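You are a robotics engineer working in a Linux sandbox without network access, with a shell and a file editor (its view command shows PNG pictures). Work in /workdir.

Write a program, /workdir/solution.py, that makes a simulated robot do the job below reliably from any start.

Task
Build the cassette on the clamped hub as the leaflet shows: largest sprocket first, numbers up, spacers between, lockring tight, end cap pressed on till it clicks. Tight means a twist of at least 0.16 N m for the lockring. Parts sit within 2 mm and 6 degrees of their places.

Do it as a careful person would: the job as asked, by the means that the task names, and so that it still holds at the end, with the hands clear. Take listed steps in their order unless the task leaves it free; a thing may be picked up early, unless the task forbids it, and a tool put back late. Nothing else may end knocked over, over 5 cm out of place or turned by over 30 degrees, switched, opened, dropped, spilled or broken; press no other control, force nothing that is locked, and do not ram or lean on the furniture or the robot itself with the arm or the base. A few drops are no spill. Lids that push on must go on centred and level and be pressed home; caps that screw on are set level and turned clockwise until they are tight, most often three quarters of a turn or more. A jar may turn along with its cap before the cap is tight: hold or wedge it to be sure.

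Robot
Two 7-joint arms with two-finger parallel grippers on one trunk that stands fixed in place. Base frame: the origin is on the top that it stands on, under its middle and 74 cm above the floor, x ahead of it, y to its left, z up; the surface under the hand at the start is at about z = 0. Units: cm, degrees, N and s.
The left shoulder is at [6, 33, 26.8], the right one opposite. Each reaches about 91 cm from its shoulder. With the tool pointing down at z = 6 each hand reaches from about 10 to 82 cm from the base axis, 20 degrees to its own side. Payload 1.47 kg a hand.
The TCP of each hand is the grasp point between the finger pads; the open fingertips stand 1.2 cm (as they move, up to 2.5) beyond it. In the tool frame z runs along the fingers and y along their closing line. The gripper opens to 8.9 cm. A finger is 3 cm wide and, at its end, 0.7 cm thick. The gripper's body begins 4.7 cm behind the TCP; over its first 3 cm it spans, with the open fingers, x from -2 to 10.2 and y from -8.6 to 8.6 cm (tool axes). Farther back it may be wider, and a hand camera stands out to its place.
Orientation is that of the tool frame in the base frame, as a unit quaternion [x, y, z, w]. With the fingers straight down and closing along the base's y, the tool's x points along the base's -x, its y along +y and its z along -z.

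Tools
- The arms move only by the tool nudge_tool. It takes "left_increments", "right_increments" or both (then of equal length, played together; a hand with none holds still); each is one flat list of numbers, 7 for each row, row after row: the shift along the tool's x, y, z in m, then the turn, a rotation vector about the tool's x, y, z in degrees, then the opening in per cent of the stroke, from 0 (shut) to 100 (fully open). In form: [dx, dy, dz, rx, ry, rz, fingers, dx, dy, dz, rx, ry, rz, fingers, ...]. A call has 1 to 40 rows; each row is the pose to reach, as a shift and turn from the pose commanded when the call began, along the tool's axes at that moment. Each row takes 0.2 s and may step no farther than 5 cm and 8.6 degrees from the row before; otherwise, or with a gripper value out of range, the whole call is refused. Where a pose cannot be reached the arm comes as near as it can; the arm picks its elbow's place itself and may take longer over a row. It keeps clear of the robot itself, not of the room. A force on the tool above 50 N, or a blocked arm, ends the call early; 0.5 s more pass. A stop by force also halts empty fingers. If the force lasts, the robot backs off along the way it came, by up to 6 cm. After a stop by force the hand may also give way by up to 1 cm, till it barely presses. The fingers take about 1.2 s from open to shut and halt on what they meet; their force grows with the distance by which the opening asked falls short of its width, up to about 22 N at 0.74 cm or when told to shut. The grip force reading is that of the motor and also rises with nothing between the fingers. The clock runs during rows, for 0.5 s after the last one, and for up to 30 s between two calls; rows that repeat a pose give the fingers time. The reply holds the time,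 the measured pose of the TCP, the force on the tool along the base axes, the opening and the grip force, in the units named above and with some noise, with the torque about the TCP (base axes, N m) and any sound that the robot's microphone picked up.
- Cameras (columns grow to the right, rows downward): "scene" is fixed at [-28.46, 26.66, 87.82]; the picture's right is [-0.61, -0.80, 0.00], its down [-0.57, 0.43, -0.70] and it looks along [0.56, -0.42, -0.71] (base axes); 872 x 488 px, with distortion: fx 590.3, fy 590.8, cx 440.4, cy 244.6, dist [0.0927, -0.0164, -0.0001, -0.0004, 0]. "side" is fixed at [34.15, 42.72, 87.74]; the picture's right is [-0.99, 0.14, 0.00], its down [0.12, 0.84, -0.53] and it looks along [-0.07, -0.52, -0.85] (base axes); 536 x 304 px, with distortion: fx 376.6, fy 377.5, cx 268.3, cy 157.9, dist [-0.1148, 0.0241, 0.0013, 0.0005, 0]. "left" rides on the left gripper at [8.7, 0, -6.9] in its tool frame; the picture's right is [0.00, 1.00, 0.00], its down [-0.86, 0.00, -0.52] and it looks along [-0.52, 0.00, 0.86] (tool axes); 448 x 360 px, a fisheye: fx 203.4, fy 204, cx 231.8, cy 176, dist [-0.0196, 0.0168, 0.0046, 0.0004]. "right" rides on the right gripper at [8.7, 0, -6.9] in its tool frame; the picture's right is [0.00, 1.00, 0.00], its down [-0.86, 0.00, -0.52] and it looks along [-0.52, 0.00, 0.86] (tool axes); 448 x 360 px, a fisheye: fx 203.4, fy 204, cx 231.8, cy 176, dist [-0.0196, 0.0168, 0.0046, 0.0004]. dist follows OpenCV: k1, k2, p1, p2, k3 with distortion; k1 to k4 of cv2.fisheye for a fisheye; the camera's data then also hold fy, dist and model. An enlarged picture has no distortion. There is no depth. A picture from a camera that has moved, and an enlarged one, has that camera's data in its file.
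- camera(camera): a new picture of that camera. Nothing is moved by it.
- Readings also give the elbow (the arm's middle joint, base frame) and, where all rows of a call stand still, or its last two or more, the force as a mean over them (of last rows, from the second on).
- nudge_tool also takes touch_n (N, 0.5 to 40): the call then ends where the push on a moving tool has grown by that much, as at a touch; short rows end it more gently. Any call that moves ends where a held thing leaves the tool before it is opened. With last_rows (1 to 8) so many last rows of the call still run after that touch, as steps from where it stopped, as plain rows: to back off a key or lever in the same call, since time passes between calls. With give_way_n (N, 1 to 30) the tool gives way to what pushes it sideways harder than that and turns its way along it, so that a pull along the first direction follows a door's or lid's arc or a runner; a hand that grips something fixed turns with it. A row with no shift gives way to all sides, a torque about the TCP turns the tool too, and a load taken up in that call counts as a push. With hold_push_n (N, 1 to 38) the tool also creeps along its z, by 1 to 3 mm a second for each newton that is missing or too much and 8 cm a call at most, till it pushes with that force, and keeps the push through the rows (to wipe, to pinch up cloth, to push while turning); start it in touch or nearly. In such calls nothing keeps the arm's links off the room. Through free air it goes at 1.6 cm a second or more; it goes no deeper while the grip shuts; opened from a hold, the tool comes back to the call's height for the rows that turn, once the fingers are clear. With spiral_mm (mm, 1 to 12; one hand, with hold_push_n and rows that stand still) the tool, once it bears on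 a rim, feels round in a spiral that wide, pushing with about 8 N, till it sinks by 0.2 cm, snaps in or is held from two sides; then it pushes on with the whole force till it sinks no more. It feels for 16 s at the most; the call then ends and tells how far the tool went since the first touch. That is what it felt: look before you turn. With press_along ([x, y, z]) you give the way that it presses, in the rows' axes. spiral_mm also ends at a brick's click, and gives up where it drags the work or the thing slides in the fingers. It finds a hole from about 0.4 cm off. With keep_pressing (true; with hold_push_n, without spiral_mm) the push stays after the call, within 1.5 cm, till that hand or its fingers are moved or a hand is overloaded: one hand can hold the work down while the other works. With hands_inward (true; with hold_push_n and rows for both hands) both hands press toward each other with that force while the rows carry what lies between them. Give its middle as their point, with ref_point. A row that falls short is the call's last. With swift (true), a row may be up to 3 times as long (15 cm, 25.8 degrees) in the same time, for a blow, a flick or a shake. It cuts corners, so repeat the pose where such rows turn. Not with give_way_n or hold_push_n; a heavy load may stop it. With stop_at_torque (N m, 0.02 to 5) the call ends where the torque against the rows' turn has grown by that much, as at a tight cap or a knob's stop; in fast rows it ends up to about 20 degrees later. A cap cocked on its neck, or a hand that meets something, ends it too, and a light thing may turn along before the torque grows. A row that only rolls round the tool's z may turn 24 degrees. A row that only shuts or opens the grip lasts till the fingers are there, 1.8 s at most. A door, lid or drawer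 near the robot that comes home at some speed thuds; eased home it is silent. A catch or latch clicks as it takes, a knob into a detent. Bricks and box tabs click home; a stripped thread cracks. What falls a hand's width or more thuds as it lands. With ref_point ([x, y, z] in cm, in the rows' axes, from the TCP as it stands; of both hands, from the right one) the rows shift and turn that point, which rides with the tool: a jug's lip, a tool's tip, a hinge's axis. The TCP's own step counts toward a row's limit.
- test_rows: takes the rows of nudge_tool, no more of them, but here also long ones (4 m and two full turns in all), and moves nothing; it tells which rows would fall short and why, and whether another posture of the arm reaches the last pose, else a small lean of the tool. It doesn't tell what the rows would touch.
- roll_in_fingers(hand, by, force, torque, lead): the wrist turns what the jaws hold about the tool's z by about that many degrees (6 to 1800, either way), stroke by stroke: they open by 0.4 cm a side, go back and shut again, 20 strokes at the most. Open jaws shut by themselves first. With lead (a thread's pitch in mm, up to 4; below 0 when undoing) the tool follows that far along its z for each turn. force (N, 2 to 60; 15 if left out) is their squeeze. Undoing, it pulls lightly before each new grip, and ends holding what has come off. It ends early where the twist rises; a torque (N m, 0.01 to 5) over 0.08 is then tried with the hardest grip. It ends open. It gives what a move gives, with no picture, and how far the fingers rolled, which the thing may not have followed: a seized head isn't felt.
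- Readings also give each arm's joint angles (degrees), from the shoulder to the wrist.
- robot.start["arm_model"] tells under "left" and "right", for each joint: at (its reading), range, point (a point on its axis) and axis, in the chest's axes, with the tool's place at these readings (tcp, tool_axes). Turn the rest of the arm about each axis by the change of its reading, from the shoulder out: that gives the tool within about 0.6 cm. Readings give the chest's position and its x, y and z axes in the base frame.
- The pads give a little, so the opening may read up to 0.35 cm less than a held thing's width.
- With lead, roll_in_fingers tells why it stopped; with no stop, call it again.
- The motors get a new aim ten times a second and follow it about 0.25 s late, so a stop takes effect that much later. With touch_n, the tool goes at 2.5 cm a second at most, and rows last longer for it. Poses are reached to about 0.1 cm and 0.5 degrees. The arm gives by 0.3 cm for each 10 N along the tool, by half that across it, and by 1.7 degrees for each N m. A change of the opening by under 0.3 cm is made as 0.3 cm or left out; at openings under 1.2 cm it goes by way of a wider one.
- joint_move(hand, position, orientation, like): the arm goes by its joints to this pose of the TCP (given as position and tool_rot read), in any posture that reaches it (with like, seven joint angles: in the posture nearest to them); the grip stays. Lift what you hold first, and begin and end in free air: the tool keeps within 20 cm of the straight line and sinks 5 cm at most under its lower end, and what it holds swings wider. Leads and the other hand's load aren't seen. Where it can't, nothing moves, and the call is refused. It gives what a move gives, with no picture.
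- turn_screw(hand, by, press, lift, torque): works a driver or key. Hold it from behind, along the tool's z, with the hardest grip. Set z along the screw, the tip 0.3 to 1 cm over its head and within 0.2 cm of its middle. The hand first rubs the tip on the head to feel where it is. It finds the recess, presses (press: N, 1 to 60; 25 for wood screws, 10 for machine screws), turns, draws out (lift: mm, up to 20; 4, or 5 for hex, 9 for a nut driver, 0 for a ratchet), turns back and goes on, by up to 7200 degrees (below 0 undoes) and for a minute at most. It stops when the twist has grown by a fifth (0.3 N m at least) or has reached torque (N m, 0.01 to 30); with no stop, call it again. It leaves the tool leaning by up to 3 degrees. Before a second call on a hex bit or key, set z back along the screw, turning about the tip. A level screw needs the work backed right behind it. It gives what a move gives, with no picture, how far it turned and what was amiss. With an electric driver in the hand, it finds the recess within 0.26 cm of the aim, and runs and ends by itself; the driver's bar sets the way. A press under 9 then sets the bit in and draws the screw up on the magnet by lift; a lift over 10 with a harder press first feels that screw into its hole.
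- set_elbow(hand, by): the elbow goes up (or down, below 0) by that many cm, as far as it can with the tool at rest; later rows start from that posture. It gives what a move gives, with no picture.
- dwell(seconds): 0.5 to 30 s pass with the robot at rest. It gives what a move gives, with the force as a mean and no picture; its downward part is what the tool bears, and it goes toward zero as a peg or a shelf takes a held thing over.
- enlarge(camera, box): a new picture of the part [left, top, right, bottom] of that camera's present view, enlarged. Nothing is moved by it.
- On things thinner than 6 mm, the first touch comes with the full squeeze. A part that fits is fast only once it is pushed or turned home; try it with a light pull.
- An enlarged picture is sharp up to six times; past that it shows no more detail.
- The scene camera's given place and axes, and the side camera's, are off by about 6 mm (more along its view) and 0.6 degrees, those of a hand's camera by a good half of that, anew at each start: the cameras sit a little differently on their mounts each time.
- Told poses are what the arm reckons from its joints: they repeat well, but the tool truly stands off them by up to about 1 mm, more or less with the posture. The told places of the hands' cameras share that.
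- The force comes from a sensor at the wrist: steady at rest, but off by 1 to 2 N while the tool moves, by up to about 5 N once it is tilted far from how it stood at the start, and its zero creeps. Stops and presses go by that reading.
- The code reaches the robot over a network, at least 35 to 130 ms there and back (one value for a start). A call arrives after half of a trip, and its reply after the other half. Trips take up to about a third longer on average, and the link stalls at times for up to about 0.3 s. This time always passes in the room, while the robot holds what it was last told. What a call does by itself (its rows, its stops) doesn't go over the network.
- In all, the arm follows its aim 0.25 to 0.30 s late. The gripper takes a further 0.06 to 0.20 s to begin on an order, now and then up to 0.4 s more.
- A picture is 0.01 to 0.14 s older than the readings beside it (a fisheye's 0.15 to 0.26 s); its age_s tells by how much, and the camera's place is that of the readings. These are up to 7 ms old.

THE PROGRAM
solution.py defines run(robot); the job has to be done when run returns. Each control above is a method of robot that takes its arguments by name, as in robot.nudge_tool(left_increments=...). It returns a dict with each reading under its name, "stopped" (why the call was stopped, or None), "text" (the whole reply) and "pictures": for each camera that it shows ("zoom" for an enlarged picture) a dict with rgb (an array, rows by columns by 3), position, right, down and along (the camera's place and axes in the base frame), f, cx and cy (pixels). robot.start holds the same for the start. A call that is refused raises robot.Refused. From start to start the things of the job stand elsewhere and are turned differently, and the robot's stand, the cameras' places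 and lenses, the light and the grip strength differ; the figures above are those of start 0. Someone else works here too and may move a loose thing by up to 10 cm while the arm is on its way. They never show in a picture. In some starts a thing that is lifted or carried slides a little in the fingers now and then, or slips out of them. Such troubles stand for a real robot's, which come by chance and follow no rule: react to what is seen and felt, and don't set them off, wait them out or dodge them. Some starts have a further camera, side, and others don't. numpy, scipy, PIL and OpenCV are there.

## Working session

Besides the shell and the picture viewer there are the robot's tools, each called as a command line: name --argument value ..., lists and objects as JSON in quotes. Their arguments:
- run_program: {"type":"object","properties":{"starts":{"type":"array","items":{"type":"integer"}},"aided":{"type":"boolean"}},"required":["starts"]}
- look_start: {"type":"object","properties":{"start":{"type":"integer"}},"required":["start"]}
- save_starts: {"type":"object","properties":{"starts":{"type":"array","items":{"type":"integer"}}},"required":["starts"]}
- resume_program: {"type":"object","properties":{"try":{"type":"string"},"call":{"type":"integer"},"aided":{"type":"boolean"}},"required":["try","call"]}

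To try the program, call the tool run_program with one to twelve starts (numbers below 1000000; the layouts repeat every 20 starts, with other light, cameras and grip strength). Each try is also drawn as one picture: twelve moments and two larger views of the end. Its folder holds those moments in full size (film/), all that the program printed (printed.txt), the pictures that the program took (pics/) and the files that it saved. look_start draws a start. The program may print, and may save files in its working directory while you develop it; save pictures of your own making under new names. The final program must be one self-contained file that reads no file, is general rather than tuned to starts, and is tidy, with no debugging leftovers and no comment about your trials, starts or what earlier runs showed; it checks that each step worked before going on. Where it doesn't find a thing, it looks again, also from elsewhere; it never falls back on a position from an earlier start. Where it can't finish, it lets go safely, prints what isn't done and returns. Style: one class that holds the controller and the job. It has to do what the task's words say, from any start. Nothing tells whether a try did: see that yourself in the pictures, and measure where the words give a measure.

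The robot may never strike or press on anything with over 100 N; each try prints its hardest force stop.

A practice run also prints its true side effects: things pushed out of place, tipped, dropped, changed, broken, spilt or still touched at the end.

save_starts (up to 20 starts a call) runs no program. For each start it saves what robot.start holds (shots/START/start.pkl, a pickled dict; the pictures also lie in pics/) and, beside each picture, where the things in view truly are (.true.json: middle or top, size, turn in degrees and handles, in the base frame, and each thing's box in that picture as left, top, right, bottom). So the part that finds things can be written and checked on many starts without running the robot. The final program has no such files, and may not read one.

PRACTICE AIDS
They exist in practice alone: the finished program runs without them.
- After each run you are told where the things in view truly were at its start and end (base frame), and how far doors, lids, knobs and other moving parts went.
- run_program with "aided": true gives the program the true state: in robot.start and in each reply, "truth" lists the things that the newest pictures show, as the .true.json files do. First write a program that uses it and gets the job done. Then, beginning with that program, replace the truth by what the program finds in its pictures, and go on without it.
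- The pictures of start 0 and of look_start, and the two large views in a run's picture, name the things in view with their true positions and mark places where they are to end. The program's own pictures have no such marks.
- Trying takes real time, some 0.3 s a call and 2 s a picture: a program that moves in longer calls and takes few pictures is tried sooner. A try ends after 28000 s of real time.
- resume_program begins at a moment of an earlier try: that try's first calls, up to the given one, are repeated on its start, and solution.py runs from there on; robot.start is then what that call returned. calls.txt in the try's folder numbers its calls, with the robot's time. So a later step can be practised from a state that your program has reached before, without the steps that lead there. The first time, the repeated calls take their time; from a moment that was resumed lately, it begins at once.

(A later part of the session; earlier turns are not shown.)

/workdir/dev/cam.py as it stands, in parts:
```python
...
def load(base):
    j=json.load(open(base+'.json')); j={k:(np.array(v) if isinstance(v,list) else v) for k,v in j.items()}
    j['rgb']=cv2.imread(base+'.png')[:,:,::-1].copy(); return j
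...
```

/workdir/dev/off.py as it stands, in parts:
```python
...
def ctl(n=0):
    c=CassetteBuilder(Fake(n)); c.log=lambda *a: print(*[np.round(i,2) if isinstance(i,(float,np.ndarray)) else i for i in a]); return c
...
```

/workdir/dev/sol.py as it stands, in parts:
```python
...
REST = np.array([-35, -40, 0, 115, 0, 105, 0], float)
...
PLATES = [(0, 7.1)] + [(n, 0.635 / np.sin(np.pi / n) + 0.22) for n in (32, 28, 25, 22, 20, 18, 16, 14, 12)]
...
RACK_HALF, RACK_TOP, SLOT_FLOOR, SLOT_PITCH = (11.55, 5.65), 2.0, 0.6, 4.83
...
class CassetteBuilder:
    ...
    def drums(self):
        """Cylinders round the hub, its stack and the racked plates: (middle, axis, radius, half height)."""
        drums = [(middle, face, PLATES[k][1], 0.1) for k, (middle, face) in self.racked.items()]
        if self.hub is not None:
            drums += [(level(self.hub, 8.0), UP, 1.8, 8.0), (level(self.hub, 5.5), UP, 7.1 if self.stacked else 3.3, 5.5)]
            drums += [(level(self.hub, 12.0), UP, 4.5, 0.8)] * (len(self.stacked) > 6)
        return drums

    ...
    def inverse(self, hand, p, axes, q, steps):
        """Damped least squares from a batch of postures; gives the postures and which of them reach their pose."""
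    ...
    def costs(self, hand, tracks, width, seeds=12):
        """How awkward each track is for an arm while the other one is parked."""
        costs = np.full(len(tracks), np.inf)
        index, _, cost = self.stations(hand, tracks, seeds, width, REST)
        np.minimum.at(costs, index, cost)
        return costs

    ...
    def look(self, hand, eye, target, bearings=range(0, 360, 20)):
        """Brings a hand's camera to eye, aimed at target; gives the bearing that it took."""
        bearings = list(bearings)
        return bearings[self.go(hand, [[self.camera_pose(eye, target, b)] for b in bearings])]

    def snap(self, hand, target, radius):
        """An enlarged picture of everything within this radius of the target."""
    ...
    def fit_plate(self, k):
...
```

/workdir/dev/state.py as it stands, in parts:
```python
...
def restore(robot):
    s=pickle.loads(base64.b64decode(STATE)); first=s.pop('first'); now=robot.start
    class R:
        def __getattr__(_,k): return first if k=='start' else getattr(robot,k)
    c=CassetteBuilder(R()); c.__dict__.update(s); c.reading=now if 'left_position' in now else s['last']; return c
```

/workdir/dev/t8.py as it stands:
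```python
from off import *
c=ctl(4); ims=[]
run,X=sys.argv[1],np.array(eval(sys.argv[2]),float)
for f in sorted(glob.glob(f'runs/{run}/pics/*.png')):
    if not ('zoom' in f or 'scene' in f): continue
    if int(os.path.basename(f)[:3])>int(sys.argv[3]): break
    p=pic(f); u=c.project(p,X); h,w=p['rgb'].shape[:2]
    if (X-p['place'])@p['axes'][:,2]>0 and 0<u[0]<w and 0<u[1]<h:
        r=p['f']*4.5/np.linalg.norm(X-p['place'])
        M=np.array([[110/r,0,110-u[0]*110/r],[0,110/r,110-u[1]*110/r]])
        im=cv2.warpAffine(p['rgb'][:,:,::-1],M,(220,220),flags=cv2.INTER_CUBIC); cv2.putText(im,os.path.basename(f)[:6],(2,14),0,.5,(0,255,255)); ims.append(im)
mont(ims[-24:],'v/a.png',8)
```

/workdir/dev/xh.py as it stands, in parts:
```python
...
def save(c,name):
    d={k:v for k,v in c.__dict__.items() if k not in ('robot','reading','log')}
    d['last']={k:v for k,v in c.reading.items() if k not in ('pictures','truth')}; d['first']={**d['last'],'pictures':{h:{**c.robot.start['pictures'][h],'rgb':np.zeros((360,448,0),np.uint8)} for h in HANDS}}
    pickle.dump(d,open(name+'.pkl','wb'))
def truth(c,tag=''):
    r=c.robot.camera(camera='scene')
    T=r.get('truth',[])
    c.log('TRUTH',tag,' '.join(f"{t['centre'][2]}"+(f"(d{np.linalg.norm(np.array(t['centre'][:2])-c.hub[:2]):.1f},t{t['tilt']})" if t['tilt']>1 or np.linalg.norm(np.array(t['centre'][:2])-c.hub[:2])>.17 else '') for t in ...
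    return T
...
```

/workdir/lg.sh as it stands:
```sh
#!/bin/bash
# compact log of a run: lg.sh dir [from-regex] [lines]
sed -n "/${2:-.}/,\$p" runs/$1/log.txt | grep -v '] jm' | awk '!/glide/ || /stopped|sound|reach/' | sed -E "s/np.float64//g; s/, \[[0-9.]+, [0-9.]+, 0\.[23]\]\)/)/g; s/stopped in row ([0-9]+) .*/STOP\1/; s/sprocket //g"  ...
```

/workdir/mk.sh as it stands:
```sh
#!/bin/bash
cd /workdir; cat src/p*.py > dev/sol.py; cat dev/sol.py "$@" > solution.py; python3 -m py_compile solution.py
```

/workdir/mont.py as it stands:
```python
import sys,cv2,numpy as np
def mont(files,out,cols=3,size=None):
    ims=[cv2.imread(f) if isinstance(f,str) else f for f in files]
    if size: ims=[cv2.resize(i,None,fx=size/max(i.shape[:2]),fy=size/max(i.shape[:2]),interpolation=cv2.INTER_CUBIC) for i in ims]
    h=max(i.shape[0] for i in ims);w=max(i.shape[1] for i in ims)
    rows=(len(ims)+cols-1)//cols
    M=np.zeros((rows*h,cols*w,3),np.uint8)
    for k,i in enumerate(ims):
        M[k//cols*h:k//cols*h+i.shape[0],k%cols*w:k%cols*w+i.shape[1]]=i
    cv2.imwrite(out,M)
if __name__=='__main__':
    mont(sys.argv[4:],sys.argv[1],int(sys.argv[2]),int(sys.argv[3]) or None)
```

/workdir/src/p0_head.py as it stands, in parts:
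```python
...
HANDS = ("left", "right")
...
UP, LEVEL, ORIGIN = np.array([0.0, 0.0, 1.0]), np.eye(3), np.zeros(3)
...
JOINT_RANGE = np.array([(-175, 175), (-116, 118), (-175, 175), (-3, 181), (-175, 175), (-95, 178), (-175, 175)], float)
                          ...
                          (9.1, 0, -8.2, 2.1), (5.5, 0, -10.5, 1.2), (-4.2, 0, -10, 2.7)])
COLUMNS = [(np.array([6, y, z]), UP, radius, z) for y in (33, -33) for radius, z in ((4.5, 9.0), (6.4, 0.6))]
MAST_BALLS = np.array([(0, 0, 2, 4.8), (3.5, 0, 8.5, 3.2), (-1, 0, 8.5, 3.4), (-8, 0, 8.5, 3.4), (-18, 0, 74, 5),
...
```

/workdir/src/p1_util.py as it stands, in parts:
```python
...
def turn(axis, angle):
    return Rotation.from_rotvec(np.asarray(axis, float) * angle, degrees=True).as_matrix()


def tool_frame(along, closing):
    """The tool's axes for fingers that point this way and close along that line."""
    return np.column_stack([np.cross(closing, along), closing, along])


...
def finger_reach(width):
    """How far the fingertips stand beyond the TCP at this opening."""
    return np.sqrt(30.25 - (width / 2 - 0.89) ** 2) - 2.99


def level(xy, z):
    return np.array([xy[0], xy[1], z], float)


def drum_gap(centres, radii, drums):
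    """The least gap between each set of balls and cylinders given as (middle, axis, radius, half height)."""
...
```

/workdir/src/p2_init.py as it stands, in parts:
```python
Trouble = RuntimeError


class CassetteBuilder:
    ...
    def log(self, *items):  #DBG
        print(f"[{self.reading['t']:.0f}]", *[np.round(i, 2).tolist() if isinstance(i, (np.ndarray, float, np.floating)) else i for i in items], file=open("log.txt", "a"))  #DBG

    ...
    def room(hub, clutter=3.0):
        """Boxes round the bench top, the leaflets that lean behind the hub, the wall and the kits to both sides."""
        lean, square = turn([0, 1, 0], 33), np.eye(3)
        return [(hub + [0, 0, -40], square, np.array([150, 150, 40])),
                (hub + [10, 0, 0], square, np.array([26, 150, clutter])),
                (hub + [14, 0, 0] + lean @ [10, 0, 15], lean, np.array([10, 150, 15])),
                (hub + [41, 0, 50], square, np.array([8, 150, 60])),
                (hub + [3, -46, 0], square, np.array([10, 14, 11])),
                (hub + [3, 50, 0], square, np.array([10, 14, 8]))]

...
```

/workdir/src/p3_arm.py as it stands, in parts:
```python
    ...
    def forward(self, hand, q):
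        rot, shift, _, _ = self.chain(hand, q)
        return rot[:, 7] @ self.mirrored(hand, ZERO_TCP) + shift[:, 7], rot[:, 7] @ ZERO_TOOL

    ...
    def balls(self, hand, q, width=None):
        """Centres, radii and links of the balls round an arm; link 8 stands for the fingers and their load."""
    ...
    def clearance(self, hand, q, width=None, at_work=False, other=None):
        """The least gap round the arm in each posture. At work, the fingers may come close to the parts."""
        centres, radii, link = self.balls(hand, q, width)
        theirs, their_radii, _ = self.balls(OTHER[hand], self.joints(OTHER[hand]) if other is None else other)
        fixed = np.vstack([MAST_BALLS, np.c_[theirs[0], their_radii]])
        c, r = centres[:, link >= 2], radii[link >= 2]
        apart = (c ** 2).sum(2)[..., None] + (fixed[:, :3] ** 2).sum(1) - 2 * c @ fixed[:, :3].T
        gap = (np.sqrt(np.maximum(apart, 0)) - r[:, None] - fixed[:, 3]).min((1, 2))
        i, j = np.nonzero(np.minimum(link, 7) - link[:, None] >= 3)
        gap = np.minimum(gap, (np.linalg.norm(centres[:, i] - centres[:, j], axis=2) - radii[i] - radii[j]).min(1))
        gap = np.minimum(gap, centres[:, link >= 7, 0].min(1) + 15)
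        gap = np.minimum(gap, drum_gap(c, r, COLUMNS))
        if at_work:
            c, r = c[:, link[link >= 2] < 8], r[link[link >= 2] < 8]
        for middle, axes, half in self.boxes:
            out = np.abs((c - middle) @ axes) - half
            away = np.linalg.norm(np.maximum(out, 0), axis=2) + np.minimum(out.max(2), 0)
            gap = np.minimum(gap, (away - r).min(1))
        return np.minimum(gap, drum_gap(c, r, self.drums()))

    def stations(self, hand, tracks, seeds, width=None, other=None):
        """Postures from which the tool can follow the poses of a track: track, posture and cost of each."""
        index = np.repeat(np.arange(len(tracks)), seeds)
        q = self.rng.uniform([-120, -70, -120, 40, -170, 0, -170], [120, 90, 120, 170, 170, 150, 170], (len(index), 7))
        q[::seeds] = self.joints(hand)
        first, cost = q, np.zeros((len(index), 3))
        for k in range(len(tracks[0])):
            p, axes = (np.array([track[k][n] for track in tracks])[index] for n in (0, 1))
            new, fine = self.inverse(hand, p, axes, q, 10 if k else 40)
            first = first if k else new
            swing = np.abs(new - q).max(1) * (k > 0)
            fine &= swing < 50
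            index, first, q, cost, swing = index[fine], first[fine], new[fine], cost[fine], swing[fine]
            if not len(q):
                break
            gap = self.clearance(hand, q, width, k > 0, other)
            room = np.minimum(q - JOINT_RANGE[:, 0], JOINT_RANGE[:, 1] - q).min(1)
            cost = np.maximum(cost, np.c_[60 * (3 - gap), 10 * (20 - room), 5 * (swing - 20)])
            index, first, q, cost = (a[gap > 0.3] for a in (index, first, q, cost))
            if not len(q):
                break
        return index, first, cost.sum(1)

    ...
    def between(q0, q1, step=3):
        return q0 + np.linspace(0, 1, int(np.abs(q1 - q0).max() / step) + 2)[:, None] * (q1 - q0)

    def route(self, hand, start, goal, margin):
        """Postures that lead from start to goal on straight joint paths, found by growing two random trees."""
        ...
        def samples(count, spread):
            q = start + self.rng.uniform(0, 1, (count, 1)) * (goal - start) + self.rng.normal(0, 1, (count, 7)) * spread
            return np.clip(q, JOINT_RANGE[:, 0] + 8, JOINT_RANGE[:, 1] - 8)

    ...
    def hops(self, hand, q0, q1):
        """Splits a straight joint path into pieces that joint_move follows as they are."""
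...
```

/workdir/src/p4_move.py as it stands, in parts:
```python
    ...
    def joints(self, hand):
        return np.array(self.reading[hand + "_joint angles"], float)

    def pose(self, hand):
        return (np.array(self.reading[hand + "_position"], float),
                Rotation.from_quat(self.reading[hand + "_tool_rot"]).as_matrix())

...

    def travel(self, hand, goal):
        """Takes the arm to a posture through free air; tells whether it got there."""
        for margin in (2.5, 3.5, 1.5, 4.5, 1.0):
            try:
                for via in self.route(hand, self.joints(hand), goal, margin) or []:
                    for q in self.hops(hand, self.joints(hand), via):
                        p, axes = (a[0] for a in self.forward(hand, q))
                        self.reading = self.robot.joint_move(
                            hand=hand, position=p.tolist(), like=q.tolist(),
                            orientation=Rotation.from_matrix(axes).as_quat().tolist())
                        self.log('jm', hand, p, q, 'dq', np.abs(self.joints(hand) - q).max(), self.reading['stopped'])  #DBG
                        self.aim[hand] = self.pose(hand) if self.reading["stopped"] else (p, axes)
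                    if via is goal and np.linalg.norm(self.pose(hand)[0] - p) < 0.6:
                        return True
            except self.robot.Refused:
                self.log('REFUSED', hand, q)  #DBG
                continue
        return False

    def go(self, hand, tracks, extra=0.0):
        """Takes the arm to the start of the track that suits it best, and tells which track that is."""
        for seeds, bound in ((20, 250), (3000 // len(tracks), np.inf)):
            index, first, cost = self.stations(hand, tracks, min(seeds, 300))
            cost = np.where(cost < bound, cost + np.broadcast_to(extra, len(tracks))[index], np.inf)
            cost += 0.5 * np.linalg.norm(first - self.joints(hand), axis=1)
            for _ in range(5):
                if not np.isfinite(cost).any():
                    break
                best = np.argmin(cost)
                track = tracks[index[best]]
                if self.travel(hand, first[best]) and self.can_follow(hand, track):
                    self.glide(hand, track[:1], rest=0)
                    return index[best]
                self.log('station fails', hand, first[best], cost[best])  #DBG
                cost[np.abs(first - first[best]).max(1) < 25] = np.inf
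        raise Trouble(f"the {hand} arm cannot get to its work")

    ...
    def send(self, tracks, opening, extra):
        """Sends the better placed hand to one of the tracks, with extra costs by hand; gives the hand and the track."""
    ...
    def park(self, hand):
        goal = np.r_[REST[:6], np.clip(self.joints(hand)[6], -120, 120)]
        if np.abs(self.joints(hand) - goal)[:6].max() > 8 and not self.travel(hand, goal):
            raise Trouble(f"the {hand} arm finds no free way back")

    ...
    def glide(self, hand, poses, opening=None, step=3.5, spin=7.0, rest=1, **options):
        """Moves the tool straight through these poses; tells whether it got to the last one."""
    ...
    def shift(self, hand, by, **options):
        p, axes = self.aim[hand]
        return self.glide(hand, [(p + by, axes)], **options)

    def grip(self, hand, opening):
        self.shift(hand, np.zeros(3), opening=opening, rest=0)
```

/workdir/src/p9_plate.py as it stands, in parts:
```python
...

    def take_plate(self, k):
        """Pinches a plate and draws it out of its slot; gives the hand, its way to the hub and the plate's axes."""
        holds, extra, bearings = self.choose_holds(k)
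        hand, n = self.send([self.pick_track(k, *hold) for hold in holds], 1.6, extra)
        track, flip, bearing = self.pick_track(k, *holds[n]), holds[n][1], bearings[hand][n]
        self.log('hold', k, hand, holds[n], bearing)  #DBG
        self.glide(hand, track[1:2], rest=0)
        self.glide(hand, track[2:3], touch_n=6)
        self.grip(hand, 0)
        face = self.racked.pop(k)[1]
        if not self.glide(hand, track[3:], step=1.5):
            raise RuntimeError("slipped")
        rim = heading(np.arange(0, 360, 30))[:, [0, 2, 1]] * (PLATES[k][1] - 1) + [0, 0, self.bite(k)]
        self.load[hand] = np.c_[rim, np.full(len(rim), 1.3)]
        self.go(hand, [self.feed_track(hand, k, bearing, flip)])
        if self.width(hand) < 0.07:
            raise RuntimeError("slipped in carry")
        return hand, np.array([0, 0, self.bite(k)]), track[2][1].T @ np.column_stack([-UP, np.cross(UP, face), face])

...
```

```bash
cd /workdir; python3 - <<'E'
s=open('src/p0_head.py').read()
s=s.replace("COLUMNS = [(np.array([6, y, z]), UP, radius, z) for y in (33, -33) for radius, z in ((4.5, 9.0), (6.4, 0.6))]","COLUMNS = [(np.array([6.0, y, 8.5]), UP, 6.4, 8.5) for y in (33, -33)]")
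open('src/p0_head.py','w').write(s)
s=open('src/p3_arm.py').read()
s=s.replace("axis=2) - radii[i] - radii[j]).min(1))","axis=2) - radii[i] - radii[j]).min(1) - 1)")
s=s.replace("gap = np.minimum(gap, drum_gap(c, r, COLUMNS))","gap = np.minimum(gap, drum_gap(centres[:, link >= 3], radii[link >= 3], COLUMNS))")
s=s.replace("index, first, q, cost = (a[gap > 0.3] for a in (index, first, q, cost))","index, first, q, cost = (a[(gap > 0.3) & (room > (6 if k else 13))] for a in (index, first, q, cost))")
s=s.replace("JOINT_RANGE[:, 0] + 8, JOINT_RANGE[:, 1] - 8","JOINT_RANGE[:, 0] + 18, JOINT_RANGE[:, 1] - 18")
open('src/p3_arm.py','w').write(s)
s=open('src/p4_move.py').read()
a=s.index('    def travel(self'); b=s.index('    def go(self')
s=s[:a]+'''    def hop(self, hand, q):
        """One straight move of the joints, made only if its way is free; tells whether the arm got to that posture."""
        gaps = self.clearance(hand, self.between(self.joints(hand), q))
        if gaps.min() < min(0.2, gaps[0] - 0.3):
            self.log('hop not free', gaps.min())  #DBG
            return False
        p, axes = (a[0] for a in self.forward(hand, q))
        try:
            self.reading = self.robot.joint_move(hand=hand, position=p.tolist(), like=q.tolist(),
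                                                 orientation=Rotation.from_matrix(axes).as_quat().tolist())
        except self.robot.Refused as e:
            self.log('REFUSED', hand, q, str(e)[:200])  #DBG
            return False
        self.log('jm', hand, p, q, 'dq', np.abs(self.joints(hand) - q).max(), self.reading['stopped'])  #DBG
        if self.reading["stopped"]:
            self.aim[hand] = self.pose(hand)
            self.check_load(hand)
            raise RuntimeError(f"the {hand} arm met something on its way")
        self.aim[hand] = p, axes
        planned, real = self.balls(hand, [q, self.joints(hand)])[0]
        return np.linalg.norm(planned - real, axis=1).max() < 4

    def check_load(self, hand):
        pass

    def travel(self, hand, goal):
        """Takes the arm to a posture through free air; tells whether it got there."""
        for margin in (3.5, 2.5, 3.0, 2.0, 1.5):
            way = [self.joints(hand)] + (self.route(hand, self.joints(hand), goal, margin) or [])
            if len(way) > 1 and all(self.hop(hand, q) for a, b in zip(way, way[1:]) for q in self.hops(hand, a, b)):
                return True
        return False

'''+s[b:]
open('src/p4_move.py','w').write(s)
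s=open('src/p2_init.py').read()
s=s.replace('Trouble = RuntimeError\n','''class Trouble(RuntimeError):
    """A step did not work, but may when it is tried again."""
''')
open('src/p2_init.py','w').write(s)
s=open('src/p9_plate.py').read()
a=s.index('    def take_plate')
s=s[:a]+'''    def reslot(self, k):
        """Takes a small sprocket that is too near an arm's column by its rim and stands it two slots farther off."""
        middle, face = self.racked[k]
        across, tracks = rim_width(k), []
        for lean in (25, 30, 35, 40):
            along, low = (turn(np.cross(face, UP), lean) @ v for v in (-UP, -face))
            grasp = middle + along * (0.75 - finger_reach(across)) - low * 0.7
            way = [grasp - along * 9, grasp - along * 5, grasp, grasp + UP * 2.5, grasp + UP * 2.5 - face * 2 * SLOT_PITCH]
            tracks += [[(p, tool_frame(along, flip * np.cross(UP, face))) for p in way] for flip in (1, -1)]
        hand, n = self.send(tracks, across + 1.2, dict.fromkeys(HANDS, 0))
        track = tracks[n]
        self.glide(hand, track[1:2], rest=0)
        self.snap(hand, middle, 9)  #DBG
        self.glide(hand, track[2:3], touch_n=5)
        self.grip(hand, 0)
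        start, axes = self.pose(hand)
        self.glide(hand, track[3:], step=1.5)
        self.snap(hand, middle - face * 9, 9)  #DBG
        for aside in (0, 0.12, -0.12, 0.24, -0.24):
            goal = start + face * (aside - 2 * SLOT_PITCH)
            self.glide(hand, [(goal + UP * 2.2, axes), (goal, axes)], step=0.5, touch_n=4)
            if self.pose(hand)[0][2] < goal[2] + 0.9:
                break
        self.grip(hand, across + 1.2)
        self.shift(hand, -7 * axes[:, 2])
        self.racked[k] = middle + goal - start, face
        self.snap(hand, self.racked[k][0], 9)  #DBG

'''+s[a:]
open('src/p9_plate.py','w').write(s)
s=open('src/p1_util.py').read()
s+='''

def rim_width(k):
    """A sprocket's width between two flat fingers that each bear on two teeth."""
    return 2 * PLATES[k][1] * np.cos(np.pi / PLATES[k][0])
'''
open('src/p1_util.py','w').write(s)
E
cat > dev/x6.py <<'E'
def run(robot):
    c=restore(robot); c.aim={h:c.pose(h) for h in HANDS}
    c.racked[9]=(np.array([15.8,-33.8,3.27]),np.array([-1.,0,0]))
    c.reslot(9); save(c,'reslot')
    c.fit_plate(9); c.shift('left',ORIGIN); save(c,'plate9'); truth(c)
    c.park('right'); c.grip('left',8.9)
    for eye in ([14,-3,16],[12,-14,12]):
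      for X in ([14.2,-2.7,0.8],[17.1,-8.1,1]):
        try:
            c.look('left',np.array(eye,float),np.array(X)); c.snap('left',np.array(X),3)
        except RuntimeError as e: print(e)
    c.look('left',level(c.hub,26)+[-8,0,0],level(c.hub,15)); c.snap('left',level(c.hub,15),3)
E
./mk.sh dev/true.py dev/xh.py dev/state.py dev/x6.py; python3 - <<'E'
import sys; sys.path.insert(0,'dev')
from off import *
face=np.array([-1.,0,0]); print([turn(np.cross(face, UP), 30) @ v for v in (-UP, -face)])
E
```

```text
[array([-0.5 ,  0.  , -0.87]), array([ 0.87,  0.  , -0.5 ])]
```

resume_program --try "022_start0" --call 507 --aided true

```text
start 0: the program crashed; ended at 726 s after 6 calls; force stops 0; side effects: none; picture: runs/025_start0/film.png
truly, at the start (base frame, cm): spoke guard middle [35.2, -34.0, 7.7], turned -90.0 degrees; shiny thirty-two-tooth sprocket middle [37.6, 15.8, 7.3], turned -90.0 degrees; sprocket spacer middle [12.4, 4.3, 2.7], turned -90.0 degrees; shiny twenty-eight-tooth sprocket middle [30.3, -34.0, 6.5], turned -90.0 degrees; sprocket spacer middle [11.9, -20.6, 2.7], turned -93.0 degrees; shiny twenty-five-tooth sprocket middle [27.9, 15.8, 5.9], turned -90.0 degrees; sprocket spacer middle [18.8, 4.2, 2.7], turned -90.0 degrees; shiny twenty-two-tooth sprocket middle [32.7, 15.8, 5.3], turned -90.0 degrees; sprocket spacer middle [18.3, -20.9, 2.7], turned -93.0 degrees; shiny twenty-tooth sprocket middle [20.6, -34.0, 4.9], turned -90.0 degrees; sprocket spacer middle [25.2, 4.2, 2.7], turned -90.0 degrees; shiny eighteen-tooth sprocket middle [23.1, 15.7, 4.5], turned -90.0 degrees; sprocket spacer middle [24.7, -21.2, 2.7], turned -93.0 degrees; shiny sixteen-tooth sprocket middle [25.4, -34.0, 4.1], turned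 -90.0 degrees; sprocket spacer middle [31.6, 4.2, 2.7], turned -90.0 degrees; shiny fourteen-tooth sprocket middle [18.2, 15.7, 3.7], turned -90.0 degrees
truly, at the end (base frame, cm): spoke guard middle [25.8, -9.0, 10.4], turned -54.0 degrees; shiny thirty-two-tooth sprocket middle [25.8, -9.0, 10.9], turned -10.0 degrees; shiny twenty-eight-tooth sprocket middle [25.8, -9.0, 11.3], turned -50.0 degrees; shiny twenty-five-tooth sprocket middle [25.8, -9.0, 11.8], turned -10.0 degrees; shiny twenty-two-tooth sprocket middle [25.8, -9.0, 12.2], turned -10.0 degrees; sprocket spacer middle [25.8, -9.0, 14.1], turned -83.0 degrees; shiny twenty-tooth sprocket middle [25.8, -9.0, 12.6], turned -10.0 degrees; shiny eighteen-tooth sprocket middle [25.8, -9.0, 13.0], turned -170.0 degrees; shiny sixteen-tooth sprocket middle [25.8, -9.0, 13.4], turned -50.0 degrees; shiny fourteen-tooth sprocket middle [25.8, -9.0, 13.9], turned -130.0 degrees; shiny twelve-tooth sprocket middle [15.8, -33.8, 3.3], turned -90.0 degrees; lockring middle [14.2, -2.7, 0.7], turned -111.0 degrees; axle end cap middle [17.1, -8.1, 1.0], turned -85.0 degrees; pedal barrel middle [32.0, -47.5, 5.2], turned -90.0 degrees; large bearing middle [18.6, -44.1, 2.5], turned -90.0 degrees; peg board middle [25.8, -47.5, 1.9], turned -90.0 degrees
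Traceback (most recent call last):
  File "solution.py", line 1055, in run
    c.reslot(9); save(c,'reslot')
    ~~~~~~~~^^^
  File "solution.py", line 805, in reslot
    hand, n = self.send(tracks, across + 1.2, dict.fromkeys(HANDS, 0))
              ~~~~~~~~~^^^^^^^^^^^^^^^^^^^^^^^^^^^^^^^^^^^^^^^^^^^^^^^
  File "solution.py", line 475, in send
    raise Trouble("neither arm can get to its work")
<run_path>.Trouble: neither arm can get to its work
```

```bash
cd /workdir; ./lg.sh 025_start0; ls runs/025_start0/pics/*zoom.png | wc -l; python3 mont.py v/a.png 5 400 $(ls runs/025_start0/pics/*zoom.png | tail -15)
```

```text
[714] send {'left': 9999, 'right': 9999}
0ls: cannot access 'runs/025_start0/pics/*zoom.png': No such file or directory
ls: cannot access 'runs/025_start0/pics/*zoom.png': No such file or directory
Traceback (most recent call last):
  File "/workdir/mont.py", line 12, in <module>
    mont(sys.argv[4:],sys.argv[1],int(sys.argv[2]),int(sys.argv[3]) or None)
    ~~~~^^^^^^^^^^^^^^^^^^^^^^^^^^^^^^^^^^^^^^^^^^^^^^^^^^^^^^^^^^^^^^^^^^^^
  File "/workdir/mont.py", line 5, in mont
    h=max(i.shape[0] for i in ims);w=max(i.shape[1] for i in ims)
ValueError: max() iterable argument is empty
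```

View /workdir/v/a.png

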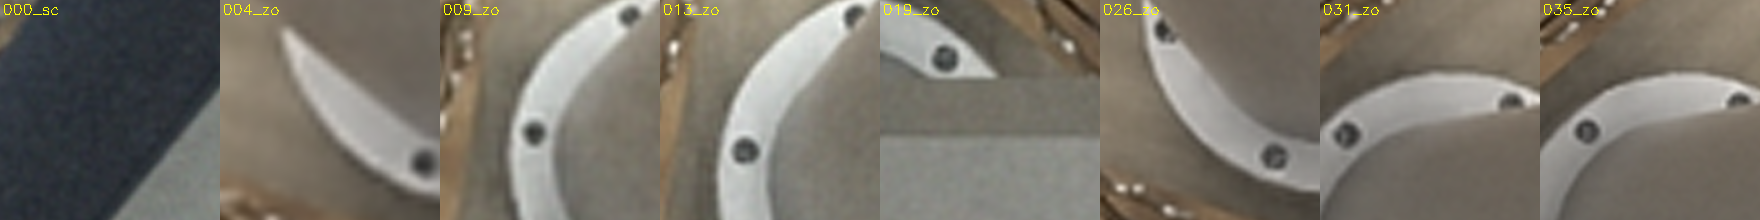

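```bash
cd /workdir; rm v/a.png; cat >> dev/off.py <<'E'
def state(run,name):
    s=pickle.load(open(f'runs/{run}/{name}.pkl','rb')); c=ctl(0); c.robot.start=s.pop('first'); c.__dict__.update(s); c.reading=s['last']; return c
def why(c,hand,track,width,n=150):
    for m,(p,ax) in enumerate(track):
        q=c.rng.uniform([-120, -70, -120, 40, -170, 0, -170], [120, 90, 120, 170, 170, 150, 170],(n,7))
        q,ok=c.inverse(hand,p,ax,q,50); q=q[ok]
        q=q[np.minimum(q - JOINT_RANGE[:, 0], JOINT_RANGE[:, 1] - q).min(1)>13] if len(q) else q
        if not len(q): print('  ',m,'no ik'); continue
        g=c.clearance(hand,q,width,m>0,REST); b=g.argmax(); ce,r,link=c.balls(hand,q[b],width); k=(link>=2)&((link<8)|(m==0))
        bx=[]
        for middle,axes,half in c.boxes:
            out=np.abs((ce[0,k]-middle)@axes)-half; bx.append((np.linalg.norm(np.maximum(out,0),axis=1)+np.minimum(out.max(1),0)-r[k]).min())
        print('  ',m,len(q),g[b].round(1),q[b].round(),'col',drum_gap(ce[:,link>=3],r[link>=3],COLUMNS).round(1),'drums',drum_gap(ce[:,k],r[k],c.drums()).round(1),'box',np.round(bx,1))
E
cat > dev/t9.py <<'E'
from off import *
c=state('022_start0','spacer8'); middle,face=np.array([15.8,-33.8,3.27]),np.array([-1.,0,0]); across=rim_width(9)
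for lean in (30,):
    along, low = (turn(np.cross(face, UP), lean) @ v for v in (-UP, -face))
    grasp = middle + along * (0.75 - finger_reach(across)) - low * 0.7
    way = [grasp - along * 9, grasp - along * 5, grasp, grasp + UP * 2.5, grasp + UP * 2.5 - face * 2 * SLOT_PITCH]
    for flip in (1,-1):
        T=[(p, tool_frame(along, flip * np.cross(UP, face))) for p in way]
        for h in HANDS: print(h,flip,T[0][1][:,0]); why(c,h,T,6.4)
E
python3 dev/t9.py
```

```text
left 1 [ 0.87  0.   -0.5 ]
   0 no ik
   1 89 2.0 [61. 66. 23. 42.  7. 83. 71.] col [4.5] drums [8.6] box [ 9.7  6.7 12.4 20.2  2.  21.6]
   2 91 -0.5 [-87. -76. 122.  47.  81.  97.  52.] col [2.1] drums [3.7] box [ 5.4  2.4 12.1 25.5 -0.5 13.7]
   3 83 0.3 [55. 68. 40. 51. -8. 77. 78.] col [2.1] drums [5.8] box [ 7.9  4.9 13.5 21.8  0.3 20.8]
   4 no ik
right 1 [ 0.87  0.   -0.5 ]
   0 75 2.2 [ 108.   76. -113.  158.   40.  103.  -53.] col [6.5] drums [6.6] box [10.6  7.6 12.6 21.   2.2 40.2]
   1 56 2.0 [ 113.  -27. -105.  147.  158.  -59. -149.] col [4.5] drums [8.6] box [ 9.7  6.7 12.4 17.8  2.  50.7]
   2 2 -0.5 [-117.  102.   93.  168.  -64.  120.   59.] col [2.1] drums [3.7] box [ 5.4  2.4 12.1 24.4 -0.5 53.1]
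   3 7 0.3 [ 63. -93. -79. 167. -55. 114.  57.] col [2.1] drums [5.8] box [ 7.9  4.9 13.5 24.9  0.3 53.3]
   4 88 0.3 [ 46. -16. -49. 156. -12.  65.  10.] col [11.6] drums [10.3] box [ 7.9  4.9  5.4 15.9  0.3 53.3]
left -1 [-0.87  0.    0.5 ]
   0 no ik
   1 68 1.3 [  84.   71.  -45.   38.   68.   97. -123.] col [2.4] drums [8.6] box [12.5  9.5 16.7 22.3  2.  22.8]
   2 52 -2.1 [  54.   70.   42.   51.  -10.   75. -102.] col [-2.1] drums [3.7] box [ 8.2  5.2 14.5 21.8 -0.5 20.2]
   3 71 -0.9 [-132.  -98.  -67.   46.  -81.   99.  -84.] col [-0.] drums [-0.8] box [10.7  7.7 12.9 19.6  0.3 11.9]
   4 no ik
right -1 [-0.87  0.    0.5 ]
   0 42 1.4 [  43.  -42.  -45.  161.  -22.   84. -158.] col [6.4] drums [6.6] box [10.6  7.6 17.  21.   2.2 54. ]
   1 52 0.3 [  61.  -69.  -70.  164.  -44.   96. -135.] col [2.4] drums [8.6] box [12.5  9.5 16.7 23.   2.  53.5]
   2 6 -2.1 [  63. -102.  -87.  168.  -64.  120. -120.] col [-2.1] drums [3.7] box [ 8.   5.2 16.5 24.4 -0.5 53.1]
   3 4 -1.9 [  63.  -94.  -79.  167.  -55.  114. -123.] col [-0.] drums [5.8] box [10.7  7.7 17.8 24.8  0.3 53.3]
   4 38 0.3 [ 93.  99. -98. 149.  60. 117. 115.] col [7.6] drums [5.8] box [10.7  7.7  9.7 15.9  0.3 30.1]
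```

```bash
cd /workdir; sed -i 's/(hub + \[3, -46, 0\], square/(hub + [3, -49, 0], square/' src/p2_init.py; sed -i 's/for lean in (25, 30, 35, 40):/for lean in (30, 35, 40, 45):/; s/way = \[grasp - along \* 9, grasp - along \* 5,/way = [grasp - along * 8, grasp - along * 5,/' src/p9_plate.py; cat > dev/t9.py <<'E'
from off import *
c=state('022_start0','spacer8'); c.boxes=c.room(c.hub); middle,face=np.array([15.8,-33.8,3.27]),np.array([-1.,0,0]); across=rim_width(9)
c.racked[9]=middle,face
for lean in (25,30,35,40,45,50):
    along, low = (turn(np.cross(face, UP), lean) @ v for v in (-UP, -face))
    grasp = middle + along * (0.75 - finger_reach(across)) - low * 0.7
    way = [grasp - along * 8, grasp - along * 5, grasp, grasp + UP * 2.5, grasp + UP * 2.5 - face * 2 * SLOT_PITCH]
    T=[[(p, tool_frame(along, flip * np.cross(UP, face))) for p in way] for flip in (1,-1)]
    print(lean,[c.costs(h,T,6.4,150) for h in HANDS])
    if lean==40: why(c,'right',T[0],6.4)
E
python3 dev/t9.py
```

```text
25 [array([inf, inf]), array([111.14,    inf])]
30 [array([inf, inf]), array([54.73,   inf])]
35 [array([inf, inf]), array([153.23,    inf])]
40 [array([inf, inf]), array([inf, inf])]
   0 76 4.5 [ 112.   35. -112.  154.   22.   85.  -27.] col [7.3] drums [5.9] box [ 9.   6.   9.4 16.2  4.5 53.7]
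   1 89 3.0 [ -2. -14.   1. 160.  -1.  74.  -1.] col [5.4] drums [8.9] box [ 7.   4.   9.7 18.2  3.  50.7]
   2 84 0.2 [106.  58. -93. 163.  45.  87. -45.] col [2.3] drums [4.] box [ 3.2  0.2 10.5 21.4  2.4 45.5]
   3 86 2.3 [ 67. -59. -79. 163. -41.  93.  42.] col [2.3] drums [5.8] box [ 5.7  2.7 11.7 21.4  2.5 53.3]
   4 92 2.5 [-89.  -1.  88. 148.   0.  72.  -2.] col [11.7] drums [10.5] box [ 5.7  2.7  3.6 11.7  2.5 53.3]
45 [array([inf, inf]), array([   inf, 104.54])]
50 [array([inf, inf]), array([  inf, 43.41])]
```

```bash
cd /workdir; sed -i 's/for lean in (30, 35, 40, 45):/for lean in range(25, 51, 5):/' src/p9_plate.py; sed -i 's/    c.reslot(9)/    c.boxes=c.room(c.hub); c.reslot(9)/' dev/x6.py; ./mk.sh dev/true.py dev/xh.py dev/state.py dev/x6.py
```

```text
(no output)
```

resume_program --try "022_start0" --call 507 --aided true

```text
start 0: the program crashed; ended at 758 s after 29 calls; force stops 0; side effects: none; picture: runs/026_start0/film.png
truly, at the start (base frame, cm): spoke guard middle [35.2, -34.0, 7.7], turned -90.0 degrees; shiny thirty-two-tooth sprocket middle [37.6, 15.8, 7.3], turned -90.0 degrees; sprocket spacer middle [12.4, 4.3, 2.7], turned -90.0 degrees; shiny twenty-eight-tooth sprocket middle [30.3, -34.0, 6.5], turned -90.0 degrees; sprocket spacer middle [11.9, -20.6, 2.7], turned -93.0 degrees; shiny twenty-five-tooth sprocket middle [27.9, 15.8, 5.9], turned -90.0 degrees; sprocket spacer middle [18.8, 4.2, 2.7], turned -90.0 degrees; shiny twenty-two-tooth sprocket middle [32.7, 15.8, 5.3], turned -90.0 degrees; sprocket spacer middle [18.3, -20.9, 2.7], turned -93.0 degrees; shiny twenty-tooth sprocket middle [20.6, -34.0, 4.9], turned -90.0 degrees; sprocket spacer middle [25.2, 4.2, 2.7], turned -90.0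 degrees; shiny eighteen-tooth sprocket middle [23.1, 15.7, 4.5], turned -90.0 degrees; sprocket spacer middle [24.7, -21.2, 2.7], turned -93.0 degrees; shiny sixteen-tooth sprocket middle [25.4, -34.0, 4.1], turned -90.0 degrees; sprocket spacer middle [31.6, 4.2, 2.7], turned -90.0 degrees; shiny fourteen-tooth sprocket middle [18.2, 15.7, 3.7], turned -90.0 degrees
truly, at the end (base frame, cm): spoke guard middle [25.8, -9.0, 10.4], turned -54.0 degrees; shiny thirty-two-tooth sprocket middle [25.8, -9.0, 10.9], turned -10.0 degrees; shiny twenty-eight-tooth sprocket middle [25.8, -9.0, 11.3], turned -50.0 degrees; shiny twenty-five-tooth sprocket middle [25.8, -9.0, 11.8], turned -10.0 degrees; shiny twenty-two-tooth sprocket middle [25.8, -9.0, 12.2], turned -10.0 degrees; sprocket spacer middle [25.8, -9.0, 14.1], turned -83.0 degrees; shiny twenty-tooth sprocket middle [25.8, -9.0, 12.6], turned -10.0 degrees; shiny eighteen-tooth sprocket middle [25.8, -9.0, 13.0], turned -170.0 degrees; shiny sixteen-tooth sprocket middle [25.8, -9.0, 13.4], turned -50.0 degrees; shiny fourteen-tooth sprocket middle [25.8, -9.0, 13.9], turned -130.0 degrees; shiny twelve-tooth sprocket middle [25.4, -33.9, 3.2], turned -90.0 degrees; lockring middle [14.2, -2.7, 0.7], turned -111.0 degrees; axle end cap middle [17.1, -8.1, 1.0], turned -85.0 degrees; slotted block middle [25.4, -33.9, 1.1], turned -90.0 degrees; brass washer middle [24.6, -44.1, 2.3], turned -90.0 degrees; large bearing middle [18.6, -44.1, 2.5], turned -90.0 degrees
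Traceback (most recent call last):
  File "solution.py", line 1056, in run
    c.fit_plate(9); c.shift('left',ORIGIN); save(c,'plate9'); truth(c)
    ~~~~~~~~~~~^^^
  File "solution.py", line 1015, in fit_plate
    hand, offset, held = self.take_plate(k)
                         ~~~~~~~~~~~~~~~^^^
  File "solution.py", line 835, in take_plate
    raise RuntimeError("slipped")
RuntimeError: slipped
```

```bash
cd /workdir; ./lg.sh 026_start0; ls runs/026_start0/pics/*zoom.png | wc -l; python3 mont.py v/a.png 5 400 $(ls runs/026_start0/pics/*zoom.png | tail -15)
```

```text
[714] send {'left': 9999, 'right': 66}
[723] station fails right [81.82, -51.73, -83.55, 148.05, -32.52, 95.75, -141.38] 242.82
[739] send {'left': 20, 'right': 60}
[750] hold 9 left (10, 1) 60
[758] glide left [25.46, -32.32, 14.18] err [0.08, -0.31, -1.74] 0.32 w 0.0 F [-0.3, -0.8, -0.4] STOP5
3
```

```bash
cd /workdir; grep -v '] jm' runs/026_start0/log.txt | cut -c1-230; grep -h "left the tool" runs/*/log.txt | cut -c1-200
```

```text
[714] send {'left': 9999, 'right': 66}
[716] glide right [25.74, -9.06, 22.01] err [0.0, 0.01, -0.01] 0.0 w 6.34 F [-0.7, -0.1, -0.5]  []
[723] station fails right [81.82, -51.73, -83.55, 148.05, -32.52, 95.75, -141.38] 242.82
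[726] glide right [22.62, -33.8, 9.91] err [0.01, 0.05, -0.01] 0.2 w 6.34 F [0.4, 0.6, -0.3]  []
[727] glide right [20.32, -33.8, 7.98] err [0.04, 0.01, 0.0] 0.2 w 6.34 F [0.8, 0.3, -0.4]  []
[730] glide right [16.49, -33.8, 4.77] err [-0.02, 0.06, -0.02] 0.2 w 6.34 F [0.5, 0.4, 0.0]  []
[732] glide right [16.49, -33.8, 4.77] err [-0.0, 0.05, 0.02] 0.2 w 5.29 F [0.4, 0.4, 0.5]  []
[734] glide right [26.15, -33.8, 7.27] err [-0.01, 0.03, 0.04] 0.2 w 5.29 F [0.2, 0.6, -0.1]  []
[736] glide right [26.15, -33.75, 4.79] err [-0.01, 0.01, 0.06] 0.0 w 5.29 F [0.5, 0.4, -0.3]  []
[737] glide right [26.15, -33.75, 4.79] err [-0.02, 0.01, 0.06] 0.11 w 6.41 F [0.4, 0.5, -0.1]  []
[739] glide right [31.52, -33.74, 9.27] err [0.01, 0.05, 0.06] 0.11 w 6.41 F [0.4, 0.4, -0.1]  []
[739] send {'left': 20, 'right': 60}
[745] glide left [25.64, 46.63, 44.24] err [-0.1, 0.07, 0.02] 0.0 w 1.55 F [-0.7, -0.6, -0.4]  []
[750] glide left [25.46, -31.96, 13.72] err [0.03, 0.02, 0.01] 0.32 w 1.55 F [-0.7, -1.1, -0.7]  []
[750] hold 9 left (10, 1) 60
[752] glide left [25.46, -32.65, 9.78] err [0.04, -0.01, 0.06] 0.32 w 1.55 F [-0.6, -0.8, -0.6]  []
[755] glide left [25.46, -33.27, 6.26] err [-0.05, 0.0, -0.02] 0.32 w 1.55 F [-1.0, -0.6, -0.4]  []
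[756] glide left [25.46, -33.27, 6.26] err [-0.05, 0.0, -0.02] 0.39 w 0.14 F [-1.5, -0.7, -0.4]  []
[758] glide left [25.46, -32.32, 14.18] err [0.08, -0.31, -1.74] 0.32 w 0.0 F [-0.3, -0.8, -0.4] stopped in row 5 (left hand): the held thing left the tool; the comman []
[237] glide left [27.9, 14.64, 20.32] err [-0.04, 0.01, -0.82] 0.15 w 0.0 F [-0.8, -0.5, 0.6] stopped in row 6 (left hand): the held thing left the tool; the comman []
[455] glide left [23.1, 14.79, 17.53] err [0.01, -0.02, -0.5] 0.18 w 0.0 F [-0.7, -0.3, 0.1] stopped in row 6 (left hand): the held thing left the tool; the comman []
[368] glide left [35.86, 15.91, 19.5] err [0.17, -0.04, 0.62] 0.16 w 3.84 F [-1.4, 0.2, 0.7] stopped in row 2 (left hand): the held thing left the tool; the comman []
[758] glide left [25.46, -32.32, 14.18] err [0.08, -0.31, -1.74] 0.32 w 0.0 F [-0.3, -0.8, -0.4] stopped in row 5 (left hand): the held thing left the tool; the comman []
```

View /workdir/v/a.png

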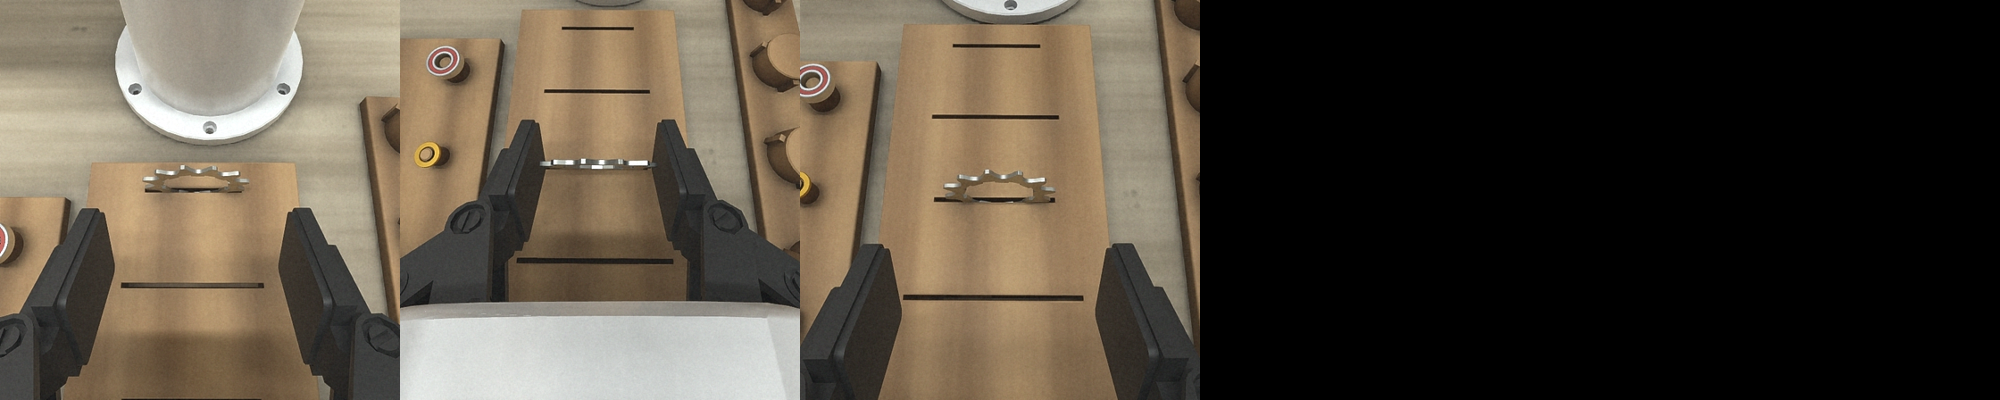

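```bash
cd /workdir; grep -l "left the tool" runs/*/log.txt; for r in 016 017 018; do grep -A12 "left the tool" runs/${r}_start0/log.txt | grep -v jm | cut -c1-170 | head -8; grep -o "'name': 'shiny \(twenty-five\|eighteen\)-tooth sprocket', 'centre': [^}]*" runs/${r}_start0/log.txt | tail -2; done
```

```text
runs/018_start0/log.txt
runs/019_start4/log.txt
runs/026_start0/log.txt
[237] glide left [27.9, 14.64, 20.32] err [-0.04, 0.01, -0.82] 0.15 w 0.0 F [-0.8, -0.5, 0.6] stopped in row 6 (left hand): the held thing left the tool; the comman []
[242] glide left [28.12, -2.88, 20.91] err [-0.02, -0.01, 0.02] 0.15 w 0.0 F [-1.3, -2.2, -1.8]  []
[242] glide left [28.12, -2.88, 18.21] err [0.05, -0.02, 0.05] 0.19 w 0.0 F [-1.5, -1.7, -2.0]  []
[246] glide right [23.84, -5.62, 25.59] err [0.0, -0.01, 0.04] 0.21 w 4.97 F [-0.4, 0.8, -1.8]  []
[246] feed 3 axle [25.77, -8.98, 0.0] 1.0 plate [25.71, -8.87, 17.11] 0.17 twist 0.39 offset [-0.2, -0.14, 6.55] n [-4.55, -7.98]
[247] glide left [28.13, -2.96, 16.77] err [-0.01, -0.09, -0.03] 0.1 w 0.0 F [-1.5, -1.8, -1.7]  []
[247] feed 3 axle [25.77, -8.97, 0.0] 1.0 plate [25.79, -8.93, 15.65] 0.18 twist -0.84 offset [-0.22, -0.18, 6.41] n [-10.0, -5.2]
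[248] glide left [28.18, -3.13, 16.39] err [0.04, 0.04, -0.02] 0.2 w 0.0 F [-1.2, -1.9, -1.4]  []
```

```bash
cd /workdir; grep -n "TRUTH" runs/018_start0/log.txt | tail -2 | cut -c1-900; python3 dev/t8.py 018_start0 "(27.9,15.8,4)" 999; cp v/a.png v/b.png;  python3 dev/t8.py 018_start0 "(23.1,15.7,3)" 999; python3 mont.py v/c.png 1 1400 v/b.png v/a.png
```

```text
471:[654] TRUTH sp hover [('spoke guard', [25.8, -9.0, 10.4], [14.2, 14.2, 0.2]), ('thirty-two', [25.8, -9.0, 10.9], [13.4, 13.4, 0.2]), ('sprocket spacer', [25.5, -9.2, 13.9], [4.2, 4.2, 0.3]), ('twenty-eight', [25.8, -9.0, 11.3], [11.7, 11.7, 0.2]), ('sprocket spacer', [25.7, -9.0, 16.2], [4.2, 4.2, 0.3]), ('twenty-five', [26.3, -8.3, 14.8], [10.5, 10.5, 0.2]), ('sprocket spacer', [25.8, -9.0, 11.1], [4.2, 4.2, 0.3]), ('sprocket spacer', [26.0, -7.8, 15.4], [4.2, 4.2, 0.3]), ('eighteen', [25.1, -8.4, 15.8], [7.7, 7.7, 0.2]), ('sprocket spacer', [25.6, -8.5, 15.6], [4.2, 4.2, 0.3]), ('sprocket spacer', [25.9, -8.7, 14.6], [4.2, 4.2, 0.3])]
476:[658] TRUTH sp done [('spoke guard', [25.8, -9.0, 10.4], [14.2, 14.2, 0.2]), ('thirty-two', [25.8, -9.0, 10.9], [13.4, 13.4, 0.2]), ('sprocket spacer', [25.5, -9.2, 13.9], [4.2, 4.2, 0.3]), ('twenty-eight', [25.8, -9.0, 11.3], [11.7, 11.7, 0.2]), ('sprocket spacer', [25.7, -8.9, 16.0], [4.2, 4.2, 0.3]), ('twenty-five', [26.3, -8.3, 14.8], [10.5, 10.5, 0.2]), ('sprocket spacer', [25.8, -9.0, 11.1], [4.2, 4.2, 0.3]), ('sprocket spacer', [26.0, -7.8, 15.2], [4.2, 4.2, 0.3]), ('eighteen', [25.0, -8.3, 15.7], [7.7, 7.7, 0.2]), ('sprocket spacer', [25.5, -8.5, 15.5], [4.2, 4.2, 0.3]), ('sprocket spacer', [25.9, -8.7, 14.6], [4.2, 4.2, 0.3])]
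```

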